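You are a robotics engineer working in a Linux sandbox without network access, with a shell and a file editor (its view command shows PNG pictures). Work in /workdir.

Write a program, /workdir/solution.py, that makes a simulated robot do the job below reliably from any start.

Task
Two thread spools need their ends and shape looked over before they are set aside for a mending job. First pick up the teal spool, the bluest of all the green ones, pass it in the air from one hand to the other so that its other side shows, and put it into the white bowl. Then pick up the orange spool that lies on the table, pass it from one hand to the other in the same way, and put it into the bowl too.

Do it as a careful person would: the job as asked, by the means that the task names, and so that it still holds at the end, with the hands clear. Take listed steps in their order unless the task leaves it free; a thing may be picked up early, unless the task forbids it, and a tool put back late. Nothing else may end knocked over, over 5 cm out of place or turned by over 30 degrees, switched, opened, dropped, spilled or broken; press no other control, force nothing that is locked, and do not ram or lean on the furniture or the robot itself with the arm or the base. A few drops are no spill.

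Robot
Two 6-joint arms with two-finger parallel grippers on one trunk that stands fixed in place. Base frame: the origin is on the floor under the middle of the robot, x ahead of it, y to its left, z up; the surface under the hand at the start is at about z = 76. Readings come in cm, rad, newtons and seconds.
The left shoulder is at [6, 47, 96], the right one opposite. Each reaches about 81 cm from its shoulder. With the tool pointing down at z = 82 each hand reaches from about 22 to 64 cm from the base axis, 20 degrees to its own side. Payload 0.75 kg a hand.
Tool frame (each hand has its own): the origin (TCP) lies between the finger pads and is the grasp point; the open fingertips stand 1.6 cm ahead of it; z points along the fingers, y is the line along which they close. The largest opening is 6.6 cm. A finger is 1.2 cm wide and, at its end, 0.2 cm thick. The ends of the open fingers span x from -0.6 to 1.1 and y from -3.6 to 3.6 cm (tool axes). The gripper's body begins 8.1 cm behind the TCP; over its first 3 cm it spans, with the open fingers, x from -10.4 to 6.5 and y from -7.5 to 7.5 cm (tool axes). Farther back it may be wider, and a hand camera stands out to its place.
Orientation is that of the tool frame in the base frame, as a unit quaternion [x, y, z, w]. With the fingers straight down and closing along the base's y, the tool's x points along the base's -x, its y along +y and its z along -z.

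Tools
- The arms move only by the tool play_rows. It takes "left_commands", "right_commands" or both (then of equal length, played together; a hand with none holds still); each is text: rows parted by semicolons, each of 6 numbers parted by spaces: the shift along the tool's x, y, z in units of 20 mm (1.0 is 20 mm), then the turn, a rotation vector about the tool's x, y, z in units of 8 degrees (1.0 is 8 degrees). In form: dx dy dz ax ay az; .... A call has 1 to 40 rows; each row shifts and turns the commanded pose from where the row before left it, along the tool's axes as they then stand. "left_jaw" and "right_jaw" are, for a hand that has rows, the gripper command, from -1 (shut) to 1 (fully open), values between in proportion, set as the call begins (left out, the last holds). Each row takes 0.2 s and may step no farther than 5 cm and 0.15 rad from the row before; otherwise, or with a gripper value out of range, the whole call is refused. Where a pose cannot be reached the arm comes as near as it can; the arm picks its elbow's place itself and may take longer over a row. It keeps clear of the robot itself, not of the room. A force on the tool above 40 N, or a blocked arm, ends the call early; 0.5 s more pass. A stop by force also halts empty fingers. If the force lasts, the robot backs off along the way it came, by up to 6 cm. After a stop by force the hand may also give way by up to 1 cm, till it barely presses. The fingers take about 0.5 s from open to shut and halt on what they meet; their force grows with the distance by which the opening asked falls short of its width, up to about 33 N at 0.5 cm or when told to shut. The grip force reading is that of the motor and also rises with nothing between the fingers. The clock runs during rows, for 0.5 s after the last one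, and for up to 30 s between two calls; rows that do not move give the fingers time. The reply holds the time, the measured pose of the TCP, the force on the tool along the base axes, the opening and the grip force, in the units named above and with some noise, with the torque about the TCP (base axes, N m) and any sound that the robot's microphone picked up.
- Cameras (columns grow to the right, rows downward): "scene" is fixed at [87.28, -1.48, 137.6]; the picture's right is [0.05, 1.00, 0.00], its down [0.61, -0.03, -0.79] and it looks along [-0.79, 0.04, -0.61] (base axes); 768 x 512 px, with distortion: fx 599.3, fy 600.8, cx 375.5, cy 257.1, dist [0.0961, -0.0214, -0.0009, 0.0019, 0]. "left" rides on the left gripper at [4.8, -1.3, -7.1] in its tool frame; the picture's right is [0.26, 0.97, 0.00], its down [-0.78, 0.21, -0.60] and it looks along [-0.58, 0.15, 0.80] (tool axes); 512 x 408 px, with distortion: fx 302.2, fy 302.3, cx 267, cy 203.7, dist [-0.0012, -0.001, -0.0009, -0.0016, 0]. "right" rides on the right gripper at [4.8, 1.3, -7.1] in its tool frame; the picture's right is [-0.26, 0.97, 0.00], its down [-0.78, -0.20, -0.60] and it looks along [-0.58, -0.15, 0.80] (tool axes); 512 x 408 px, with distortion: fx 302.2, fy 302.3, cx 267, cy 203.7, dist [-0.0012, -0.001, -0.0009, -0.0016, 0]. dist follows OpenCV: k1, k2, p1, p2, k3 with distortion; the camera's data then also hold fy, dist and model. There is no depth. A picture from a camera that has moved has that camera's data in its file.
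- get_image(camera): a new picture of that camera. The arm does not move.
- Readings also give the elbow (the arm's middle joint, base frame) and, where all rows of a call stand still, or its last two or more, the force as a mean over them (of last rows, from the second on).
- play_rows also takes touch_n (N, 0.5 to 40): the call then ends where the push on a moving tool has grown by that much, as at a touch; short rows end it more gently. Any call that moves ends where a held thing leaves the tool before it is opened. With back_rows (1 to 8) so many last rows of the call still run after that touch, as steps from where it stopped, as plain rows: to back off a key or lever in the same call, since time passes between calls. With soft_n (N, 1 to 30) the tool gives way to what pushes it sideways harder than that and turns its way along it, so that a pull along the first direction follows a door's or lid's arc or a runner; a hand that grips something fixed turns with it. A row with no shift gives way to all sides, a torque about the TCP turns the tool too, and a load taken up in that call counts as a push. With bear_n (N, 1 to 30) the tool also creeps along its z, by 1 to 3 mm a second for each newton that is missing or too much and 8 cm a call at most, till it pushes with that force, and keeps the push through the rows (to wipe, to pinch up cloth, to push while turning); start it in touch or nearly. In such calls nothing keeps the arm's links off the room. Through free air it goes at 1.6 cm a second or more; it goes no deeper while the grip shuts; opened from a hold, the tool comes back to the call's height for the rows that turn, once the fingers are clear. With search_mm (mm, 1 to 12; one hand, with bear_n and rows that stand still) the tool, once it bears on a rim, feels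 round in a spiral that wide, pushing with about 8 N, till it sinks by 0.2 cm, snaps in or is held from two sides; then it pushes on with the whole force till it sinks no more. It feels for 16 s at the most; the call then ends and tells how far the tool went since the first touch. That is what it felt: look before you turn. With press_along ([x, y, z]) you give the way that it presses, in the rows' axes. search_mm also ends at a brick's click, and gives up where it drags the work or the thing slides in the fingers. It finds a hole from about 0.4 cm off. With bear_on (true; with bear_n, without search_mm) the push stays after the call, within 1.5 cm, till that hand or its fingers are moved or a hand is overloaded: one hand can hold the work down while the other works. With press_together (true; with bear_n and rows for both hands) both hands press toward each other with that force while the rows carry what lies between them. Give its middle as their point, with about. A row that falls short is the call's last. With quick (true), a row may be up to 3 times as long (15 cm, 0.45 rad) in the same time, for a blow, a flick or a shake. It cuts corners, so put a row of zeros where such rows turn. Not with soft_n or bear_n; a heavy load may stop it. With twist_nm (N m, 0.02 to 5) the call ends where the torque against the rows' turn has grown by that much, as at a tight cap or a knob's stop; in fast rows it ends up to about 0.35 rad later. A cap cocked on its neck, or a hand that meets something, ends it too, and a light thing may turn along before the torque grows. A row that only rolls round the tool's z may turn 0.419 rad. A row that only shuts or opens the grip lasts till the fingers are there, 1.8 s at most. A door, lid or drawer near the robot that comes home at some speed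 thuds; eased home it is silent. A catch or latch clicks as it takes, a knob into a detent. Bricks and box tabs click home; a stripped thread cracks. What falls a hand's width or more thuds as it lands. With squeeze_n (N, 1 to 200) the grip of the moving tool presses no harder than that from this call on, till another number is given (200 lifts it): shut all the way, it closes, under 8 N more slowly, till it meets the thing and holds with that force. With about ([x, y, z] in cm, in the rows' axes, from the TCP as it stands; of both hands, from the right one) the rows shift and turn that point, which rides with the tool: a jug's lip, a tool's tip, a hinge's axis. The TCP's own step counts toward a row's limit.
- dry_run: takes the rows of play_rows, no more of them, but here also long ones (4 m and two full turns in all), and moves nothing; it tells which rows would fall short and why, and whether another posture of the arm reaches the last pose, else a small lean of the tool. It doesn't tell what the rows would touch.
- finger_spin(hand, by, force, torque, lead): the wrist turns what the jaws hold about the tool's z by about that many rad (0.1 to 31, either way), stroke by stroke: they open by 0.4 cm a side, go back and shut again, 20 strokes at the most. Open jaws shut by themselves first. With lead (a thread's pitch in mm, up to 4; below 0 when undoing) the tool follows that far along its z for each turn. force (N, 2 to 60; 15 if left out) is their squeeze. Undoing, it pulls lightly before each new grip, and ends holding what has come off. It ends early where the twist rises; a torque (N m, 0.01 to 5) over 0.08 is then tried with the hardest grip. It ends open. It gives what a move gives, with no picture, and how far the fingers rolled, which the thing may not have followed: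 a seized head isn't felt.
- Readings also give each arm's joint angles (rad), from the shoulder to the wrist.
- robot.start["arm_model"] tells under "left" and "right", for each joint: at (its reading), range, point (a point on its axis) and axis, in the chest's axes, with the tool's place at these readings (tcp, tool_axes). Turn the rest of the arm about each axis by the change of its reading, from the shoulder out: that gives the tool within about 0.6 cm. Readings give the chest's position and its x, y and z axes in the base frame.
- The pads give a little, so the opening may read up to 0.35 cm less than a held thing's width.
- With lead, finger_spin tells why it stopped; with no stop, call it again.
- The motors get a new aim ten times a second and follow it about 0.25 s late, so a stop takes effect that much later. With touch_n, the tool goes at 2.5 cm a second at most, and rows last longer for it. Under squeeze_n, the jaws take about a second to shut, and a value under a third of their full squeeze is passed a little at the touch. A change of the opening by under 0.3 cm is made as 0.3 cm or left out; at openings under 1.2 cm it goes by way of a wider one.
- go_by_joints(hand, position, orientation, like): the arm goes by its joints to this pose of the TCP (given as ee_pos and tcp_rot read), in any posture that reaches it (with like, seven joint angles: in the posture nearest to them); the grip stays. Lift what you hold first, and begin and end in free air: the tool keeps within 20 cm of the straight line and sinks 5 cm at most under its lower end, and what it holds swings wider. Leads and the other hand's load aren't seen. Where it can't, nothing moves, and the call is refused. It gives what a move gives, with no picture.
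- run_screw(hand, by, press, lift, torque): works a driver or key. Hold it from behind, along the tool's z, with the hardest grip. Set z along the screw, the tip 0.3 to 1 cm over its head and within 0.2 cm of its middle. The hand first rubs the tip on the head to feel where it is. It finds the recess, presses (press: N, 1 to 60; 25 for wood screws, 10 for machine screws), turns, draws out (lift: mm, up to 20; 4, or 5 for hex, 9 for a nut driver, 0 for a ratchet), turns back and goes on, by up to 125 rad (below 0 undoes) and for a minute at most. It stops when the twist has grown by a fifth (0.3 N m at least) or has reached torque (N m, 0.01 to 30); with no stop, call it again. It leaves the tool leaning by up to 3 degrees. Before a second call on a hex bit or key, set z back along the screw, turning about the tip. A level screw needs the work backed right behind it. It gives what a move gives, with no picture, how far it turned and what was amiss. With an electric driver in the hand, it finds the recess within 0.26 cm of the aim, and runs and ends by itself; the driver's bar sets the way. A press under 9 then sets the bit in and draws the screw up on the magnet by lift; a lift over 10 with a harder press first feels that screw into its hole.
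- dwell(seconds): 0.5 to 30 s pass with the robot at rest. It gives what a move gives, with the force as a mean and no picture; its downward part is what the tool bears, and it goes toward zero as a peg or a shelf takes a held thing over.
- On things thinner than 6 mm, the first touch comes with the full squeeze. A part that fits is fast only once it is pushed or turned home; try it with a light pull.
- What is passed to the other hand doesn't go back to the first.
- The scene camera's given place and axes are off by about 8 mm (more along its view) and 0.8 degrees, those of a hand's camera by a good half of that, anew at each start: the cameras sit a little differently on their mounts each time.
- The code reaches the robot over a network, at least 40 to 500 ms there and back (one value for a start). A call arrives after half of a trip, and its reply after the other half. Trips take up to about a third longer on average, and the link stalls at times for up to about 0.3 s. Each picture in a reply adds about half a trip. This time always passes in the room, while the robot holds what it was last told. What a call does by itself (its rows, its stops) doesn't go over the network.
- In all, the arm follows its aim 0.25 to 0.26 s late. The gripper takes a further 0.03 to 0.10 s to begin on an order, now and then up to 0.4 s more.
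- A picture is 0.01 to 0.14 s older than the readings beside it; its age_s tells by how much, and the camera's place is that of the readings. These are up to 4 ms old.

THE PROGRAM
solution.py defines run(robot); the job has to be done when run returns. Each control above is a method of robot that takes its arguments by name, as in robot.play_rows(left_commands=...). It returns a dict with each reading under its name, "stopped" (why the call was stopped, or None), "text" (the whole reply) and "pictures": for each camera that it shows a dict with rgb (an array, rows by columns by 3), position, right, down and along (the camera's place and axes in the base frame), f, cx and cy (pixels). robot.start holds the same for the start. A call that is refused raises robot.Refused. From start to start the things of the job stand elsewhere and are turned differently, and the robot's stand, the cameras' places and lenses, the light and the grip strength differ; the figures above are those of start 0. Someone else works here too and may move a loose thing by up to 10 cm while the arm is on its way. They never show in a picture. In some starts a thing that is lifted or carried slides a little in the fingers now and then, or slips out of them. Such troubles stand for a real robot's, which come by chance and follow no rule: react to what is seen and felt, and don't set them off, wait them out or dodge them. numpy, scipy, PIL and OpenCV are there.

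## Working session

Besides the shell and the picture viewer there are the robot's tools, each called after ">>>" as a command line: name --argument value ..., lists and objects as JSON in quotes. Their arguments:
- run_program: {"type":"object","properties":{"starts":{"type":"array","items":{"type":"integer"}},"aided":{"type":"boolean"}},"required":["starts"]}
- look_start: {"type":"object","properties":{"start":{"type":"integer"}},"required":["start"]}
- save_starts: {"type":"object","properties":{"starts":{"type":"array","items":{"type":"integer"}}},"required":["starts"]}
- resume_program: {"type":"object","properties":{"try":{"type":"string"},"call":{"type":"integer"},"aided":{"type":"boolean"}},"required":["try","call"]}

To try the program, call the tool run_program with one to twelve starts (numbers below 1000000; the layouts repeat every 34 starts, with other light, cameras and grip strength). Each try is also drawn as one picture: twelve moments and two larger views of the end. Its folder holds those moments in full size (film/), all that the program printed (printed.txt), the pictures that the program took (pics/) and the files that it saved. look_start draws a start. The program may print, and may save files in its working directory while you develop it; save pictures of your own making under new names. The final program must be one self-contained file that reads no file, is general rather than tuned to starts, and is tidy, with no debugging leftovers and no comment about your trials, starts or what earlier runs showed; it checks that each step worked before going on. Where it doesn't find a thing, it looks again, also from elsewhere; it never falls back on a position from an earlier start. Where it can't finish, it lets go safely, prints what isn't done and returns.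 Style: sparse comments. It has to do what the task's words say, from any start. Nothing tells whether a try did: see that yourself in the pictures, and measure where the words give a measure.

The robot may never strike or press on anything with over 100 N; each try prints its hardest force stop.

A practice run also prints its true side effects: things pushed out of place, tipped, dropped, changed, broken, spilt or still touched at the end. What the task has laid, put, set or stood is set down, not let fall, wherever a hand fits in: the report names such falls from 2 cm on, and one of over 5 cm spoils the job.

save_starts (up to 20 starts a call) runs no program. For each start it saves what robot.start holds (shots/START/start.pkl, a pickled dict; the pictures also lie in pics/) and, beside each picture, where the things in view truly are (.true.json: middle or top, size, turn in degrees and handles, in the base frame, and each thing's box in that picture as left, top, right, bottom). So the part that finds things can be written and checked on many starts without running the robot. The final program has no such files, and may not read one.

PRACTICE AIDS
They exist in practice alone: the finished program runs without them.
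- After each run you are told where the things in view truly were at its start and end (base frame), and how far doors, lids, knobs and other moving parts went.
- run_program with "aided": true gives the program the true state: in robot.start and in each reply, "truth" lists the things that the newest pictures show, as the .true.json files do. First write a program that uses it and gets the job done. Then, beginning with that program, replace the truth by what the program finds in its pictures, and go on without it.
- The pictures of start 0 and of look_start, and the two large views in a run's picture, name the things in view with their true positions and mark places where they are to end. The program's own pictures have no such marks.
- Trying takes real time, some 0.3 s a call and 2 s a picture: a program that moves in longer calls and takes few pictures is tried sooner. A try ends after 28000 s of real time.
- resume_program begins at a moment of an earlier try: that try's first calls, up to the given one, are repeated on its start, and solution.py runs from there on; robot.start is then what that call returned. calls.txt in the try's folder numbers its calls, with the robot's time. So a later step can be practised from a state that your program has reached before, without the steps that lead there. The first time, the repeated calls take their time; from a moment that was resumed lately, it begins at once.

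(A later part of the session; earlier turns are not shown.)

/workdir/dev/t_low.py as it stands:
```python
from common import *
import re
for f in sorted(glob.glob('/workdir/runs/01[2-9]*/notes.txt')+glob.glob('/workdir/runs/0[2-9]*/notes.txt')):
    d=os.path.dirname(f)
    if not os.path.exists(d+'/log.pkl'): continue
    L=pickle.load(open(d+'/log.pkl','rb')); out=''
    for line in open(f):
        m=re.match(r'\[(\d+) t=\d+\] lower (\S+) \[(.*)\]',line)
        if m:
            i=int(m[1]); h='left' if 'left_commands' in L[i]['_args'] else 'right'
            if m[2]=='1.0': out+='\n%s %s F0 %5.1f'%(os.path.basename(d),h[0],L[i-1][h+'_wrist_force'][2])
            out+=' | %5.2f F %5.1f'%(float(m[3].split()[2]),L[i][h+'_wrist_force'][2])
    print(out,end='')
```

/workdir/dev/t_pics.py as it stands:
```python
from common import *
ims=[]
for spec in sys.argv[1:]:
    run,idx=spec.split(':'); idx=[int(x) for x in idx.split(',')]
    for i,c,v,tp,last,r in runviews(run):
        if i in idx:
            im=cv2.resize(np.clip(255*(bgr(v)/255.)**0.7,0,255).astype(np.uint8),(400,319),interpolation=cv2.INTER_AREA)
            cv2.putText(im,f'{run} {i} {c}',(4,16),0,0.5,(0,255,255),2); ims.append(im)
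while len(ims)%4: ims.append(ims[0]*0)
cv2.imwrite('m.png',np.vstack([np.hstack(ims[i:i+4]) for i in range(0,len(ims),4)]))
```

>>> run_program --starts '[12,21,22,23,24,25,27,28,29,30]' --aided true

```text
start 12: the program ran to its end; ended at 151 s after 99 calls; force stops 0; side effects: none; picture: runs/017_start12/film.png
truly, at the start (base frame, cm): thread spool middle [49.6, -8.4, 77.8], turned -60.0 degrees; damping bowl middle [36.5, 3.3, 78.6], turned -27.0 degrees; thread spool middle [49.5, 5.5, 77.4], turned -60.0 degrees; button middle [59.7, -21.2, 76.6], turned -90.0 degrees; button middle [60.8, -23.9, 76.6], turned -40.0 degrees; button middle [59.9, -28.7, 76.6], turned 10.0 degrees; button tray middle [62.0, -25.0, 76.9], turned -87.0 degrees; button middle [62.4, -26.2, 76.6], turned 110.0 degrees; button middle [63.9, -21.6, 76.6], turned 60.0 degrees; button middle [64.2, -28.8, 76.6], turned 160.0 degrees; tailors chalk middle [60.2, -36.9, 76.3], turned -70.0 degrees; taped bottle green thread spool middle [65.9, 1.6, 77.7], turned 34.0 degrees; leaf green thread spool middle [69.0, -3.1, 77.7], turned 33.0 degrees; taped bottle green thread spool middle [68.6, 3.6, 77.7], turned 34.0 degrees; snap fastener middle [74.1, -24.3, 76.6], turned -90.0 degrees; snap fastener middle [74.8, -20.1, 76.6], turned -90.0 degrees
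truly, at the end (base frame, cm): thread spool middle [36.5, 4.1, 78.5], turned -90.0 degrees; damping bowl middle [36.4, 3.1, 78.6], turned -27.0 degrees; thread spool middle [36.1, 0.9, 78.7], turned -93.0 degrees; tailors chalk middle [60.2, -36.9, 76.3], turned -70.0 degrees; button middle [59.9, -28.7, 76.6], turned 10.0 degrees; felt patch middle [62.1, 38.5, 76.1], turned -85.0 degrees; button middle [60.8, -23.9, 76.6], turned -40.0 degrees; button middle [59.7, -21.2, 76.6], turned -90.0 degrees; lint roller middle [66.9, 29.6, 78.5], turned 1.0 degrees; button middle [62.4, -26.2, 76.6], turned 110.0 degrees; button tray middle [62.0, -25.0, 76.9], turned -87.0 degrees; button middle [64.2, -28.8, 76.6], turned 160.0 degrees; moss green thread spool middle [61.8, 17.8, 77.5], turned 34.0 degrees; button middle [63.9, -21.6, 76.6], turned 60.0 degrees; forest green thread spool middle [64.6, 19.5, 77.5], turned 33.0 degrees
truly, parts that move: lint roller drum turns from 0 (shut) to 360 (open) degrees: 0 at the start, 0 to 0 on the way, 0 at the end

start 21: the program ran to its end; ended at 161 s after 94 calls; force stops 0; side effects: none; picture: runs/017_start21/film.png
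truly, at the start (base frame, cm): thread spool middle [44.6, -13.4, 77.8], turned -60.0 degrees; damping bowl middle [31.7, 1.2, 78.6], turned -159.0 degrees; thread spool middle [44.5, 0.5, 77.4], turned -60.0 degrees; button middle [54.7, -26.2, 76.6], turned -90.0 degrees; moss green thread spool middle [56.8, 12.8, 77.5], turned 34.0 degrees; button middle [55.8, -28.9, 76.6], turned -40.0 degrees; button tray middle [57.0, -30.0, 76.9], turned -87.0 degrees; button middle [54.9, -33.7, 76.6], turned 10.0 degrees; button middle [58.9, -26.6, 76.6], turned 60.0 degrees; forest green thread spool middle [59.6, 14.5, 77.5], turned 33.0 degrees; button middle [57.4, -31.2, 76.6], turned 110.0 degrees; forest green thread spool middle [60.1, 4.4, 77.5], turned 33.0 degrees; taped bottle green thread spool middle [60.9, -3.4, 77.7], turned 34.0 degrees; lint roller middle [61.9, 24.6, 78.5], turned 1.0 degrees
truly, at the end (base frame, cm): thread spool middle [31.5, 2.4, 78.5], turned -84.0 degrees; damping bowl middle [31.6, 1.2, 78.6], turned -158.0 degrees; thread spool middle [32.5, -0.7, 78.6], turned 93.0 degrees; button middle [54.9, -33.7, 76.6], turned 10.0 degrees; tailors chalk middle [55.2, -41.9, 76.3], turned -70.0 degrees; button middle [54.7, -26.2, 76.6], turned -90.0 degrees; button middle [55.8, -28.9, 76.6], turned -40.0 degrees; button tray middle [57.0, -30.0, 76.9], turned -87.0 degrees; button middle [57.4, -31.2, 76.6], turned 110.0 degrees; button middle [59.2, -33.8, 76.6], turned 160.0 degrees; button middle [58.9, -26.6, 76.6], turned 60.0 degrees; tape dispenser middle [67.0, -43.0, 78.7], turned -8.0 degrees; sticky tape roll middle [69.2, -43.3, 80.5], turned -8.0 degrees; sponge middle [66.5, -52.0, 77.6]; snap fastener middle [69.1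, -29.3, 76.6], turned -90.0 degrees
truly, parts that move: power switch slides from 0 (shut) to 22 (open) mm: 0 at the start, 0 to 0 on the way, 0 at the end; handwheel turns from 0 (shut) to 360 (open) degrees: -0 at the start, -0 to -0 on the way, -0 at the end; lint roller drum turns from 0 (shut) to 360 (open) degrees: 0 at the start, 0 to 0 on the way, 0 at the end; stitch length dial turns from -60 (shut) to 60 (open) degrees: -20 at the start, -20 to -20 on the way, -20 at the end; bobbin winder lever slides from 0 (shut) to 20 (open) mm: 0 at the start, 0 to 0 on the way, 0 at the end

start 22: the program ran to its end; ended at 240 s after 118 calls; force stops 0; side effects: none; picture: runs/017_start22/film.png
truly, at the start (base frame, cm): thread spool middle [44.6, -8.4, 77.8], turned -60.0 degrees; damping bowl middle [32.5, 3.0, 78.6], turned -10.0 degrees; thread spool middle [44.5, 5.5, 77.4], turned -60.0 degrees; button middle [54.7, -21.2, 76.6], turned -90.0 degrees; moss green thread spool middle [56.8, 17.8, 77.5], turned 34.0 degrees; button middle [55.8, -23.9, 76.6], turned -40.0 degrees; forest green thread spool middle [60.1, 9.4, 77.5], turned 33.0 degrees; button middle [54.9, -28.7, 76.6], turned 10.0 degrees; button tray middle [57.0, -25.0, 76.9], turned -87.0 degrees; forest green thread spool middle [59.6, 19.5, 77.5], turned 33.0 degrees; button middle [58.9, -21.6, 76.6], turned 60.0 degrees; button middle [57.4, -26.2, 76.6], turned 110.0 degrees; taped bottle green thread spool middle [60.9, 1.6, 77.7], turned 34.0 degrees; forest green thread spool middle [62.8, 10.8, 77.5], turned 33.0 degrees; button middle [59.2, -28.8, 76.6], turned 160.0 degrees; lint roller middle [61.9, 29.6, 78.5], turned 1.0 degrees
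truly, at the end (base frame, cm): thread spool middle [32.6, 4.0, 78.5], turned -105.0 degrees; damping bowl middle [32.3, 3.0, 78.6], turned -12.0 degrees; thread spool middle [31.1, 1.0, 78.7], turned -109.0 degrees; tailors chalk middle [55.2, -36.9, 76.3], turned -70.0 degrees; button middle [54.9, -28.7, 76.6], turned 10.0 degrees; button middle [55.8, -23.9, 76.6], turned -40.0 degrees; button middle [54.7, -21.2, 76.6], turned -90.0 degrees; button middle [57.4, -26.2, 76.6], turned 110.0 degrees; lint roller middle [61.9, 29.6, 78.5], turned 1.0 degrees; button tray middle [57.0, -25.0, 76.9], turned -87.0 degrees; button middle [59.2, -28.8, 76.6], turned 160.0 degrees; moss green thread spool middle [56.8, 17.8, 77.5], turned 34.0 degrees; button middle [58.9, -21.6, 76.6], turned 60.0 degrees; tape dispenser middle [67.0, -38.0, 78.7], turned -8.0 degrees; sticky tape roll middle [69.2, -38.3, 80.5], turned -8.0 degrees; sponge middle [66.5, -47.0, 77.6]
truly, parts that move: stitch pattern dial turns from -60 (shut) to 60 (open) degrees: -60 at the start, -60 to -60 on the way, -60 at the end; lint roller drum turns from 0 (shut) to 360 (open) degrees: 0 at the start, 0 to 0 on the way, 0 at the end
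teal spool: it isn't where it was
orange spool: something is in the way of the right fingers

start 23: the program ran to its end; ended at 162 s after 101 calls; force stops 0; side effects: none; picture: runs/017_start23/film.png
truly, at the start (base frame, cm): thread spool middle [44.6, -3.4, 77.8], turned -60.0 degrees; damping bowl middle [31.9, 7.4, 78.6], turned -154.0 degrees; thread spool middle [44.5, 10.5, 77.4], turned -60.0 degrees; moss green thread spool middle [56.8, 22.8, 77.5], turned 34.0 degrees; lint roller middle [61.9, 34.6, 78.5], turned 1.0 degrees; forest green thread spool middle [59.6, 24.5, 77.5], turned 33.0 degrees; button middle [54.7, -16.2, 76.6], turned -90.0 degrees; forest green thread spool middle [60.1, 14.4, 77.5], turned 33.0 degrees; button middle [55.8, -18.9, 76.6], turned -40.0 degrees; felt patch middle [57.1, 43.5, 76.1], turned -85.0 degrees; forest green thread spool middle [62.8, 15.8, 77.5], turned 33.0 degrees; button tray middle [57.0, -20.0, 76.9], turned -87.0 degrees; button middle [54.9, -23.7, 76.6], turned 10.0 degrees; button middle [58.9, -16.6, 76.6], turned 60.0 degrees; button middle [57.4, -21.2, 76.6], turned 110.0 degrees; taped forest green thread spool middle [65.4, 17.6, 77.6], turned 33.0 degrees
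truly, at the end (base frame, cm): thread spool middle [32.0, 8.0, 78.5], turned -81.0 degrees; damping bowl middle [31.9, 7.4, 78.6], turned -154.0 degrees; thread spool middle [32.7, 4.9, 78.9], turned -47.0 degrees; tailors chalk middle [55.2, -31.9, 76.3], turned -70.0 degrees; button middle [54.9, -23.7, 76.6], turned 10.0 degrees; lint roller middle [61.9, 34.6, 78.5], turned 1.0 degrees; felt patch middle [57.1, 43.5, 76.1], turned -85.0 degrees; moss green thread spool middle [56.8, 22.8, 77.5], turned 34.0 degrees; button tray middle [57.0, -20.0, 76.9], turned -87.0 degrees; forest green thread spool middle [59.6, 24.5, 77.5], turned 33.0 degrees; button middle [59.2, -23.8, 76.6], turned 160.0 degrees; tape dispenser middle [67.0, -33.0, 78.7], turned -8.0 degrees; pressing mat middle [55.0, -62.0, 76.6], turned -89.0 degrees; linen square middle [55.4, -62.3, 77.3], its own corners [[42.0, -50.2, 77.3], [42.8, -73.9, 77.4], [67.1, -73.6, 77.3], [66.4, -49.9, 77.4]], 100% lying open; sponge middle [66.5, -42.0, 77.6]; sticky tape roll middle [69.2, -33.3, 80.5], turned -8.0 degrees
truly, parts that move: lint roller drum turns from 0 (shut) to 360 (open) degrees: 0 at the start, 0 to 0 on the way, 0 at the end; stitch length dial turns from -60 (shut) to 60 (open) degrees: -20 at the start, -20 to -20 on the way, -20 at the end; snap press lever turns from 0 (shut) to 32 (open) degrees: -0 at the start, -0 to -0 on the way, -0 at the end; press ram slides from 0 (shut) to 39 (open) mm: -0 at the start, -0 to -0 on the way, -0 at the end

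start 24: the program ran to its end; ended at 160 s after 97 calls; force stops 0; side effects: none; picture: runs/017_start24/film.png
truly, at the start (base frame, cm): thread spool middle [49.6, -8.4, 77.8], turned -60.0 degrees; damping bowl middle [36.6, 5.5, 78.6], turned 19.0 degrees; thread spool middle [49.5, 5.5, 77.4], turned -60.0 degrees; button middle [59.7, -21.2, 76.6], turned -90.0 degrees; button middle [60.8, -23.9, 76.6], turned -40.0 degrees; button middle [59.9, -28.7, 76.6], turned 10.0 degrees; button tray middle [62.0, -25.0, 76.9], turned -87.0 degrees; button middle [62.4, -26.2, 76.6], turned 110.0 degrees; button middle [63.9, -21.6, 76.6], turned 60.0 degrees; button middle [64.2, -28.8, 76.6], turned 160.0 degrees; tailors chalk middle [60.2, -36.9, 76.3], turned -70.0 degrees; taped bottle green thread spool middle [65.9, 1.6, 77.7], turned 34.0 degrees; leaf green thread spool middle [69.0, -3.1, 77.7], turned 33.0 degrees; moss green thread spool middle [61.8, 17.8, 77.5], turned 34.0 degrees
truly, at the end (base frame, cm): thread spool middle [36.7, 6.5, 78.5], turned -87.0 degrees; damping bowl middle [36.6, 5.5, 78.6], turned 17.0 degrees; thread spool middle [37.1, 3.3, 78.7], turned -85.0 degrees; tailors chalk middle [60.2, -36.9, 76.3], turned -70.0 degrees; button middle [59.9, -28.7, 76.6], turned 10.0 degrees; button middle [60.8, -23.9, 76.6], turned -40.0 degrees; button middle [59.7, -21.2, 76.6], turned -90.0 degrees; button middle [62.4, -26.2, 76.6], turned 110.0 degrees; button tray middle [62.0, -25.0, 76.9], turned -87.0 degrees; button middle [64.2, -28.8, 76.6], turned 160.0 degrees; button middle [63.9, -21.6, 76.6], turned 60.0 degrees
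truly, parts that move: lint roller drum turns from 0 (shut) to 360 (open) degrees: 0 at the start, 0 to 0 on the way, 0 at the end; snap press lever turns from 0 (shut) to 32 (open) degrees: -0 at the start, -0 to -0 on the way, -0 at the end

start 25: the program ran to its end; ended at 168 s after 103 calls; force stops 0; side effects: none; picture: runs/017_start25/film.png
truly, at the start (base frame, cm): thread spool middle [49.6, -13.4, 77.8], turned -60.0 degrees; damping bowl middle [36.4, -0.2, 78.6], turned -72.0 degrees; thread spool middle [49.5, 0.5, 77.4], turned -60.0 degrees; button middle [59.7, -26.2, 76.6], turned -90.0 degrees; button middle [60.8, -28.9, 76.6], turned -40.0 degrees; button middle [59.9, -33.7, 76.6], turned 10.0 degrees; button tray middle [62.0, -30.0, 76.9], turned -87.0 degrees; button middle [62.4, -31.2, 76.6], turned 110.0 degrees; button middle [63.9, -26.6, 76.6], turned 60.0 degrees; button middle [64.2, -33.8, 76.6], turned 160.0 degrees; tailors chalk middle [60.2, -41.9, 76.3], turned -70.0 degrees; moss green thread spool middle [61.8, 12.8, 77.5], turned 34.0 degrees
truly, at the end (base frame, cm): thread spool middle [35.6, -0.1, 78.6], turned -128.0 degrees; damping bowl middle [34.8, -1.1, 78.6], turned -78.0 degrees; thread spool middle [33.7, -2.9, 78.6], turned 46.0 degrees; button middle [59.9, -33.7, 76.6], turned 10.0 degrees; tailors chalk middle [60.2, -41.9, 76.3], turned -70.0 degrees; button middle [59.7, -26.2, 76.6], turned -90.0 degrees; button middle [60.8, -28.9, 76.6], turned -40.0 degrees; button tray middle [62.0, -30.0, 76.9], turned -87.0 degrees; button middle [62.4, -31.2, 76.6], turned 110.0 degrees; button middle [64.2, -33.8, 76.6], turned 160.0 degrees; button middle [63.9, -26.6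, 76.6], turned 60.0 degrees
truly, parts that move: power switch slides from 0 (shut) to 22 (open) mm: 0 at the start, 0 to 0 on the way, 0 at the end; handwheel turns from 0 (shut) to 360 (open) degrees: -0 at the start, -0 to -0 on the way, -0 at the end; stitch length dial turns from -60 (shut) to 60 (open) degrees: -20 at the start, -20 to -20 on the way, -20 at the end; stitch pattern dial turns from -60 (shut) to 60 (open) degrees: -60 at the start, -60 to -60 on the way, -60 at the end

start 27: the program ran to its end; ended at 171 s after 94 calls; force stops 0; side effects: none; picture: runs/017_start27/film.png
truly, at the start (base frame, cm): thread spool middle [44.6, -8.4, 77.8], turned -60.0 degrees; damping bowl middle [31.6, 8.5, 78.6], turned 171.0 degrees; thread spool middle [44.5, 5.5, 77.4], turned -60.0 degrees; moss green thread spool middle [56.8, 17.8, 77.5], turned 34.0 degrees; forest green thread spool middle [59.6, 19.5, 77.5], turned 33.0 degrees; forest green thread spool middle [60.1, 9.4, 77.5], turned 33.0 degrees; lint roller middle [61.9, 29.6, 78.5], turned 1.0 degrees; forest green thread spool middle [62.8, 10.8, 77.5], turned 33.0 degrees; button middle [54.7, -21.2, 76.6], turned -90.0 degrees; taped bottle green thread spool middle [60.9, 1.6, 77.7], turned 34.0 degrees; button middle [55.8, -23.9, 76.6], turned -40.0 degrees; taped bottle green thread spool middle [63.6, 3.6, 77.7], turned 34.0 degrees; taped forest green thread spool middle [65.4, 12.6, 77.6], turned 33.0 degrees; button middle [54.9, -28.7, 76.6], turned 10.0 degrees; button tray middle [57.0, -25.0, 76.9], turned -87.0 degrees; button middle [58.9, -21.6, 76.6], turned 60.0 degrees
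truly, at the end (base frame, cm): thread spool middle [31.6, 9.6, 78.5], turned -87.0 degrees; damping bowl middle [31.7, 8.6, 78.6], turned 172.0 degrees; thread spool middle [30.5, 6.3, 78.8], turned -109.0 degrees; tailors chalk middle [55.2, -36.9, 76.3], turned -70.0 degrees; button middle [54.9, -28.7, 76.6], turned 10.0 degrees; button middle [55.8, -23.9, 76.6], turned -40.0 degrees; button middle [54.7, -21.2, 76.6], turned -90.0 degrees; lint roller middle [61.9, 29.6, 78.5], turned 1.0 degrees; button middle [57.4, -26.2, 76.6], turned 110.0 degrees; button tray middle [57.0, -25.0, 76.9], turned -87.0 degrees; button middle [59.2, -28.8, 76.6], turned 160.0 degrees; moss green thread spool middle [56.8, 17.8, 77.5], turned 34.0 degrees; button middle [58.9, -21.6, 76.6], turned 60.0 degrees; forest green thread spool middle [59.6, 19.5, 77.5], turned 33.0 degrees; tape dispenser middle [67.0, -38.0, 78.7], turned -8.0 degrees; sticky tape roll middle [69.2, -38.3, 80.5], turned -8.0 degrees
truly, parts that move: stitch pattern dial turns from -60 (shut) to 60 (open) degrees: -60 at the start, -60 to -60 on the way, -60 at the end; lint roller drum turns from 0 (shut) to 360 (open) degrees: 0 at the start, 0 to 0 on the way, 0 at the end

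start 28: the program ran to its end; ended at 177 s after 108 calls; force stops 0; side effects: none; picture: runs/017_start28/film.png
truly, at the start (base frame, cm): thread spool middle [49.6, -13.4, 77.8], turned -60.0 degrees; damping bowl middle [33.2, 2.5, 78.6], turned 86.0 degrees; thread spool middle [49.5, 0.5, 77.4], turned -60.0 degrees; button middle [59.7, -26.2, 76.6], turned -90.0 degrees; button middle [60.8, -28.9, 76.6], turned -40.0 degrees; button middle [59.9, -33.7, 76.6], turned 10.0 degrees; button tray middle [62.0, -30.0, 76.9], turned -87.0 degrees; moss green thread spool middle [61.8, 12.8, 77.5], turned 34.0 degrees; button middle [62.4, -31.2, 76.6], turned 110.0 degrees; button middle [63.9, -26.6, 76.6], turned 60.0 degrees; forest green thread spool middle [64.6, 14.5, 77.5], turned 33.0 degrees; button middle [64.2, -33.8, 76.6], turned 160.0 degrees; lint roller middle [66.9, 24.6, 78.5], turned 1.0 degrees; tailors chalk middle [60.2, -41.9, 76.3], turned -70.0 degrees; forest green thread spool middle [65.1, 4.4, 77.5], turned 33.0 degrees; felt patch middle [62.1, 33.5, 76.1], turned -85.0 degrees
truly, at the end (base frame, cm): thread spool middle [32.9, 3.2, 78.5], turned -90.0 degrees; damping bowl middle [33.1, 2.3, 78.6], turned 86.0 degrees; thread spool middle [32.9, 0.0, 78.8], turned -89.0 degrees; button middle [59.9, -33.7, 76.6], turned 10.0 degrees; tailors chalk middle [60.2, -41.9, 76.3], turned -70.0 degrees; button middle [60.8, -28.9, 76.6], turned -40.0 degrees; felt patch middle [62.1, 33.5, 76.1], turned -85.0 degrees; button tray middle [62.0, -30.0, 76.9], turned -87.0 degrees; button middle [62.4, -31.2, 76.6], turned 110.0 degrees; button middle [64.2, -33.8, 76.6], turned 160.0 degrees; lint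 roller middle [66.9, 24.6, 78.5], turned 1.0 degrees; button middle [63.9, -26.6, 76.6], turned 60.0 degrees; moss green thread spool middle [61.8, 12.8, 77.5], turned 34.0 degrees
truly, parts that move: handwheel turns from 0 (shut) to 360 (open) degrees: -0 at the start, -0 to -0 on the way, -0 at the end; lint roller drum turns from 0 (shut) to 360 (open) degrees: 0 at the start, 0 to 0 on the way, 0 at the end; stitch pattern dial turns from -60 (shut) to 60 (open) degrees: -60 at the start, -60 to -60 on the way, -60 at the end; stitch length dial turns from -60 (shut) to 60 (open) degrees: -20 at the start, -20 to -20 on the way, -20 at the end; power switch slides from 0 (shut) to 22 (open) mm: 0 at the start, 0 to 0 on the way, 0 at the end
teal spool: it isn't where it was

start 29: the program ran to its end; ended at 185 s after 106 calls; force stops 0; side effects: none; picture: runs/017_start29/film.png
truly, at the start (base frame, cm): thread spool middle [44.6, -13.4, 77.8], turned -60.0 degrees; damping bowl middle [33.4, 0.4, 78.6], turned 94.0 degrees; thread spool middle [44.5, 0.5, 77.4], turned -60.0 degrees; button middle [54.7, -26.2, 76.6], turned -90.0 degrees; button middle [55.8, -28.9, 76.6], turned -40.0 degrees; moss green thread spool middle [56.8, 12.8, 77.5], turned 34.0 degrees; button middle [54.9, -33.7, 76.6], turned 10.0 degrees; button tray middle [57.0, -30.0, 76.9], turned -87.0 degrees; button middle [58.9, -26.6, 76.6], turned 60.0 degrees; button middle [57.4, -31.2, 76.6], turned 110.0 degrees; forest green thread spool middle [59.6, 14.5, 77.5], turned 33.0 degrees; forest green thread spool middle [60.1, 4.4, 77.5], turned 33.0 degrees; button middle [59.2, -33.8, 76.6], turned 160.0 degrees; lint roller middle [61.9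, 24.6, 78.5], turned 1.0 degrees; forest green thread spool middle [62.8, 5.8, 77.5], turned 33.0 degrees; tailors chalk middle [55.2, -41.9, 76.3], turned -70.0 degrees
truly, at the end (base frame, cm): thread spool middle [34.3, 1.1, 78.6], turned -126.0 degrees; damping bowl middle [33.5, 0.2, 78.6], turned 92.0 degrees; thread spool middle [31.6, -0.9, 78.6], turned -128.0 degrees; button middle [54.9, -33.7, 76.6], turned 10.0 degrees; tailors chalk middle [55.2, -41.9, 76.3], turned -70.0 degrees; button middle [54.7, -26.2, 76.6], turned -90.0 degrees; button middle [55.8, -28.9, 76.6], turned -40.0 degrees; button tray middle [57.0, -30.0, 76.9], turned -87.0 degrees; button middle [57.4, -31.2, 76.6], turned 110.0 degrees; button middle [59.2, -33.8, 76.6], turned 160.0 degrees; lint roller middle [61.9, 24.6, 78.5], turned 1.0 degrees; button middle [58.9, -26.6, 76.6], turned 60.0 degrees; moss green thread spool middle [56.8, 12.8, 77.5], turned 34.0 degrees; forest green thread spool middle [59.6, 14.5, 77.5], turned 33.0 degrees; tape dispenser middle [67.0, -43.0, 78.7], turned -8.0 degrees; sticky tape roll middle [69.2, -43.3, 80.5], turned -8.0 degrees
truly, parts that move: stitch pattern dial turns from -60 (shut) to 60 (open) degrees: -60 at the start, -60 to -60 on the way, -60 at the end; lint roller drum turns from 0 (shut) to 360 (open) degrees: 0 at the start, 0 to 0 on the way, 0 at the end; stitch length dial turns from -60 (shut) to 60 (open) degrees: -20 at the start, -20 to -20 on the way, -20 at the end; power switch slides from 0 (shut) to 22 (open) mm: 0 at the start, 0 to 0 on the way, 0 at the end
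teal spool: it isn't where it was

start 30: the program ran to its end; ended at 194 s after 105 calls; force stops 0; side effects: none; picture: runs/017_start30/film.png
truly, at the start (base frame, cm): thread spool middle [49.6, -8.4, 77.8], turned -60.0 degrees; damping bowl middle [35.6, 4.1, 78.6], turned -40.0 degrees; thread spool middle [49.5, 5.5, 77.4], turned -60.0 degrees; button middle [59.7, -21.2, 76.6], turned -90.0 degrees; button middle [60.8, -23.9, 76.6], turned -40.0 degrees; button middle [59.9, -28.7, 76.6], turned 10.0 degrees; button tray middle [62.0, -25.0, 76.9], turned -87.0 degrees; button middle [63.9, -21.6, 76.6], turned 60.0 degrees; button middle [62.4, -26.2, 76.6], turned 110.0 degrees; taped bottle green thread spool middle [65.9, 1.6, 77.7], turned 34.0 degrees; leaf green thread spool middle [69.0, -3.1, 77.7], turned 33.0 degrees; button middle [64.2, -28.8, 76.6], turned 160.0 degrees; forest green thread spool middle [65.1, 9.4, 77.5], turned 33.0 degrees; taped bottle green thread spool middle [68.6, 3.6, 77.7], turned 34.0 degrees
truly, at the end (base frame, cm): thread spool middle [35.8, 4.7, 78.5], turned 99.0 degrees; damping bowl middle [36.0, 3.7, 78.6], turned -42.0 degrees; thread spool middle [35.5, 1.4, 78.7], turned -87.0 degrees; tailors chalk middle [60.2, -36.9, 76.3], turned -70.0 degrees; button middle [59.9, -28.7, 76.6], turned 10.0 degrees; felt patch middle [62.1, 38.5, 76.1], turned -85.0 degrees; button middle [60.8, -23.9, 76.6], turned -40.0 degrees; lint roller middle [66.9, 29.6, 78.5], turned 1.0 degrees; button middle [62.4, -26.2, 76.6], turned 110.0 degrees; button tray middle [62.0, -25.0, 76.9], turned -87.0 degrees; button middle [64.2, -28.8, 76.6], turned 160.0 degrees; moss green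 thread spool middle [61.8, 17.8, 77.5], turned 34.0 degrees; forest green thread spool middle [64.6, 19.5, 77.5], turned 33.0 degrees
truly, parts that move: power switch slides from 0 (shut) to 22 (open) mm: 0 at the start, 0 to 0 on the way, 0 at the end; snap press lever turns from 0 (shut) to 32 (open) degrees: -0 at the start, -0 to -0 on the way, -0 at the end; press ram slides from 0 (shut) to 39 (open) mm: -0 at the start, -0 to -0 on the way, -0 at the end; lint roller drum turns from 0 (shut) to 360 (open) degrees: 0 at the start, 0 to 0 on the way, 0 at the end
teal spool: it isn't where it was
```

```bash
cd /workdir/dev; python3 t_low.py | grep 017; grep -v truth ../runs/017_start22/notes.txt | sed -n '/plans/,$p' | grep -A22 -m1 'hue=2' | cut -c1-170; echo; grep -E -A1 'release at|lower|came free|in hand|bowl seen|in bowl' ../runs/017_start25/notes.txt | grep -v -E '^--|score|standoff' | tail -32 | cut -c1-170
```

```text
017_start12 l F0   5.2 |  0.10 F   4.4 | -0.12 F   2.8 |  0.17 F   2.0
017_start12 r F0   6.0 |  0.00 F   2.8 |  0.14 F   5.4 |  0.61 F   8.8
017_start21 l F0   5.2 | -0.20 F   4.5 |  0.03 F   4.7 | -0.05 F   4.2
017_start21 l F0   6.3 | -0.05 F   1.6 |  0.24 F   5.0 |  0.13 F   5.6
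017_start22 l F0   6.5 |  0.01 F   3.3 | -0.09 F   4.3 | -0.06 F   5.1
017_start22 r F0   4.8 | -0.01 F   4.8 | -0.03 F   4.4 |  0.42 F   8.9
017_start23 l F0   5.3 | -0.01 F   5.1 |  0.00 F   4.8 | -0.01 F   5.4
017_start23 r F0   4.4 | -0.01 F   5.4 | -0.02 F   6.4 |  0.51 F  10.6
017_start24 l F0   4.1 | -0.15 F   3.3 | -0.15 F   4.0 |  0.14 F   4.4
017_start24 r F0   6.1 | -0.12 F   5.3 |  0.22 F   6.4 |  0.49 F  10.7
017_start25 l F0   3.6 |  0.03 F   4.1 |  0.14 F   6.8 |  0.58 F  10.7
017_start25 l F0   6.6 | -0.05 F   2.2 |  0.02 F   5.9 |  0.15 F   6.8
017_start27 l F0   5.5 | -0.03 F   4.8 | -0.06 F   5.3 |  0.03 F   4.7
017_start27 r F0   5.6 | -0.29 F   3.0 |  0.22 F   5.5 | -0.00 F   5.7
017_start28 l F0   3.8 |  0.03 F   3.8 |  0.18 F   5.7 |  0.03 F   4.6
017_start28 l F0   5.8 | -0.01 F   2.3 | -0.05 F   3.1 |  0.12 F   5.3
017_start29 l F0   5.9 |  0.07 F   5.7 | -0.23 F   4.6 |  0.06 F   3.8
017_start29 l F0   5.8 | -0.07 F   5.1 | -0.03 F   6.5 | -0.19 F   5.6
017_start30 l F0   4.1 |  0.03 F   4.5 | -0.01 F   4.6 |  0.18 F   4.4
017_start30 r F0   4.6 |  0.08 F   3.5 |  0.23 F   6.5 |  0.17 F   7.4
[59 t=112] search Sight(centre=array([44.85,  4.49, 77.6 ]), axis=array([-0.83, -0.56, -0.08]), hue=25.979429244995117)
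[59 t=112] plans []
[59 t=112] plans [('left', 2.18), ('right', 2.14)]
[62 t=118] hover right Sight(centre=array([44.75,  5.23, 77.41]), axis=array([ 0.91,  0.41, -0.06]), hue=23.83010482788086)
[62 t=118] grip [  0. -30.   0.] 0.47 5.26 [-0.91 -0.41  0.06] cost 2.44
[65 t=124] station [0.5, 0, -4.2] miss [ 0.02  0.28 -0.15] centre [44.49  5.31 77.36] axis [ 0.87  0.01 -0.49] hue 23
[67 t=130] station [0, 0, 0] miss [-2.95 -2.37  3.29] centre [48.13  5.79 76.4 ] axis [ 0.4  -0.91 -0.11] hue 23
[67 t=130] PRINT orange spool: something is in the way of the right fingers
[69 t=135] bowl score 0.73 share 0.90 scale 1.02
[69 t=135] bowl from afar [32.51  1.62 81.  ]
[70 t=135] search Sight(centre=array([45.03,  4.37, 77.37]), axis=array([-0.82, -0.57, -0.09]), hue=25.76750946044922)
[70 t=135] plans []
[70 t=135] plans [('left', 2.03), ('right', 4.93)]
[74 t=148] hover left Sight(centre=array([44.87,  6.  , 77.39]), axis=array([ 0.88,  0.47, -0.06]), hue=24.780118942260742)
[74 t=148] grip [0. 0. 0.] 0.47 5.26 [-0.88 -0.47  0.06] cost 1.38
[77 t=155] station [0.5, 0, -4.2] miss [0.18 0.24 0.01] centre [44.65  5.88 77.34] axis [1.   0.02 0.03] hue 25
[79 t=158] station [0, 0, 0] miss [-0.17  0.01  0.3 ] centre [44.72  5.84 77.37] axis [ 1.  0. -0.] hue 21
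[82 t=163] in hand left [-1.23  0.03  0.75] [ 1.   -0.01  0.03] 2.76
[84 t=169] in hand left [-1.18  0.03  0.77] [ 1.   -0.    0.05] 2.76
[87 t=178] standoff Sight(centre=array([43.03, -0.55, 93.89]), axis=array([ 0.96, -0.24, -0.16]), hue=20.701889038085938)
[89 t=182] station [0.6, 0, -4.5] miss [-0.53 -0.15 -0.11] centre [42.69 -0.62 93.6 ] axis [ 0.98  0.02 -0.19] hue 20
[91 t=184] station [0.6, 0, -4.5] miss [-0.13 -0.12 -0.05] centre [42.67 -0.61 93.62] axis [ 0.98 -0.   -0.17] hue 20
[93 t=188] station [0, 0, 0] miss [-0.12  0.31  0.2 ] centre [42.44 -0.52 93.43] axis [ 0.99 -0.01 -0.1 ] hue 20

[43 t=70]    truth left [('thread', [36.5, 0.2, 78.6]), ('dampin', [36.2, -0.6, 78.7]), ('thread', [49.5, 0.5, 77.4])]
[45 t=73] came free by 0.148 4.21
[49 t=77]    truth left [('thread', [36.3, 0.4, 78.5]), ('dampin', [35.9, -0.5, 78.6]), ('thread', [49.5, 0.5, 77.4])]
[49 t=77] bowl seen [34.58 -0.15 80.08]
[49 t=77] in bowl teal spool (array([ 0.31,  0.94, -2.39]), array([ 0.87, -0.5 , -0.05]), 154)
[50 t=77]    truth scene [('thread', [36.3, 0.4, 78.5]), ('dampin', [35.9, -0.5, 78.6]), ('thread', [49.5, 0.5, 77.4])]
[63 t=95] in hand right [-0.83 -0.03  1.1 ] [ 0.85 -0.02 -0.52] 2.73
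[65 t=100]    truth right [('thread', [36.3, 0.4, 78.5]), ('dampin', [35.9, -0.5, 78.6]), ('thread', [44.8, -0.2, 92.5])]
[65 t=100] in hand right [-0.73 -0.03  1.19] [ 0.83  0.01 -0.56] 2.73
[68 t=108]    truth left [('thread', [36.3, 0.4, 78.5]), ('dampin', [35.9, -0.5, 78.6]), ('thread', [44.7, -0.2, 92.6])]
[83 t=126] in hand left [-1.33  0.01  0.71] [ 0.99  0.01 -0.15] 2.7
[86 t=141]    truth left [('thread', [36.3, 0.4, 78.5]), ('dampin', [35.9, -0.5, 78.6]), ('thread', [34.3, -0.4, 89.3])]
[86 t=141] in hand left [-1.33  0.01  0.42] [ 0.98  0.01 -0.21] 2.57
[86 t=141] bowl seen [34.9  -0.26 81.17]
[86 t=141] in bowl teal spool None
[88 t=144]    truth left [('thread', [36.3, 0.4, 78.5]), ('dampin', [35.9, -0.5, 78.6]), ('thread', [34.8, -2.8, 84.3])]
[88 t=144] in hand left [-1.33 -0.    0.41] [ 0.98  0.01 -0.22] 2.57
[88 t=144] bowl seen [35.35 -0.12 80.34]
[88 t=144] in bowl teal spool None
[88 t=144] release at [-1.95 -1.95 -0.68] x [ 0.81 -0.47  0.34] z [ 0.22 -0.29 -0.93]
[91 t=149] lower 1.0 [ 0.1   0.09 -0.05]
[92 t=151] lower 0.5 [0.04 0.05 0.02]
[93 t=152] lower 0.0 [-0.06  0.05  0.15]
[94 t=152]    truth left [('thread', [35.7, -0.2, 78.5]), ('dampin', [35.2, -0.9, 78.6]), ('thread', [33.0, -2.7, 79.7])]
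[94 t=152] bowl seen [34.09  0.04 80.02]
[96 t=154]    truth left [('thread', [35.6, -0.1, 78.6]), ('dampin', [34.9, -1.0, 78.6]), ('thread', [33.7, -3.0, 78.7])]
[98 t=156] came free by 0.144 3.56
[102 t=160]    truth left [('thread', [35.6, -0.1, 78.6]), ('dampin', [34.8, -1.1, 78.6]), ('thread', [33.7, -2.9, 78.6])]
[102 t=160] bowl seen [34.46 -0.89 81.49]
[102 t=160] in bowl teal spool (array([ 0.35,  0.85, -2.72]), array([-0.85,  0.53,  0.04]), 155)
[102 t=160] in bowl orange spool (array([-1.19, -2.17, -2.52]), array([-0.81,  0.59, -0.02]), 25)
[103 t=168] END
```

```bash
cd /workdir/dev; cat t_ov.py; python3 t_ov.py 017_start22 ORANGE 65 67; cp m.png m1.png; python3 t_pics.py 017_start25:88,94,86,34; python3 -c "
import cv2,numpy as np
a=cv2.imread('m1.png');b=cv2.imread('m.png');a=cv2.resize(a,None,fx=1600/a.shape[1],fy=1600/a.shape[1]);cv2.imwrite('m.png',np.vstack([a,b]))"; grep -E '^\[(65|67) ' ../runs/017_start22/notes.txt | cut -c1-170; grep -E -B8 -m1 'came free' ../runs/017_start25/notes.txt | cut -c1-150;  grep -E -B6 -m1 'release at' ../runs/017_start25/notes.txt | cut -c1-150
```

```text
# overlay of spool fits on hand pictures: run, spool, indices...
from common import *
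run=sys.argv[1]; sp=getattr(S,sys.argv[2]); idx=[int(x) for x in sys.argv[3:]]
ims=[]
for i,c,v,tp,last,r in runviews(run):
    if i not in idx: continue
    im=bgr(v); p,R=tp
    im=np.clip(255*(im/255.)**0.7,0,255).astype(np.uint8)
    best=None
    for d in (10,14,20):
        for blob,hue in S.colour_blobs(v,sp,d,1):
            o=S.blob_outline(v,blob); st=v.position+d*v.rays(np.argwhere(blob).mean(0)[::-1])[0]
            f=S.fit_spool(v,sp,o,st,R[:,0],8,1)
            if best is None or f[0]<best[0][0]: best=(f,o)
    if best:
        f,o=best; draw_spool(im,v,sp,f[1],f[2])
        for q in o: cv2.circle(im,(int(round(q[0])),int(round(q[1]))),1,(255,0,255),-1)
        print(i,c,'cost %.1f'%f[0],(f[1]-p)@R,f[2]@R,'share %.2f'%f[3])
    cv2.putText(im,f'{i} {c}',(4,16),0,0.6,(0,255,255),2); ims.append(im)
while len(ims)%3: ims.append(ims[0]*0)
cv2.imwrite('m.png',np.vstack([np.hstack(ims[i:i+3]) for i in range(0,len(ims),3)]))
65 right cost 4.0 [-1.43  0.28  5.19] [ 0.87  0.01 -0.49] share 0.88
67 right cost 19.5 [-3.44 -1.06  4.22] [ 0.11 -0.93  0.36] share 0.71
[65 t=124]    truth right [('thread', [32.6, 3.9, 78.5]), ('dampin', [32.4, 3.1, 78.6]), ('thread', [44.5, 5.5, 77.4])]
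[65 t=124] station [0.5, 0, -4.2] miss [ 0.02  0.28 -0.15] centre [44.49  5.31 77.36] axis [ 0.87  0.01 -0.49] hue 23
[67 t=130]    truth right [('thread', [32.6, 3.8, 78.5]), ('dampin', [32.4, 3.1, 78.6]), ('thread', [44.5, 5.5, 77.4])]
[67 t=130] station [0, 0, 0] miss [-2.95 -2.37  3.29] centre [48.13  5.79 76.4 ] axis [ 0.4  -0.91 -0.11] hue 23
[67 t=130] PRINT orange spool: something is in the way of the right fingers
[37 t=65] lower 1.0 [ 0.07 -0.01  0.03]
[38 t=66] lower 0.5 [-0.01 -0.02  0.14]
[39 t=68] lower 0.0 [ 0.09 -0.1   0.58]
[41 t=69]    truth left [('thread', [36.6, 0.2, 79.0]), ('dampin', [36.3, -0.3, 78.7]), ('thread', [49.5, 0.5, 77.4])]
[41 t=69] bowl score 0.29 share 0.54 scale 0.88
[41 t=69] bowl seen [36.06  0.7  80.53]
[43 t=70]    truth left [('thread', [36.5, 0.2, 78.6]), ('dampin', [36.2, -0.6, 78.7]), ('thread', [49.5, 0.5, 77.4])]
[45 t=73]    truth left [('thread', [36.3, 0.4, 78.5]), ('dampin', [35.9, -0.5, 78.6]), ('thread', [49.5, 0.5, 77.4])]
[45 t=73] came free by 0.148 4.21
[32 t=56] bowl score 0.33 share 0.48 scale 0.95
[32 t=56] bowl seen [35.26 -0.04 80.25]
[34 t=59]    truth left [('thread', [36.0, -0.2, 84.7]), ('dampin', [36.4, -0.2, 78.6]), ('thread', [49.5, 0.5, 77.4])]
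[34 t=59] in hand left [-0.77  0.03  0.42] [ 0.99 -0.01 -0.17] 3.32
[34 t=59] bowl score 0.28 share 0.42 scale 0.89
[34 t=59] bowl seen [35.76  0.4  79.88]
[34 t=59] release at [ 0.6   0.9  -2.16] x [-0.85  0.49 -0.17] z [ 0.22  0.03 -0.98]
```

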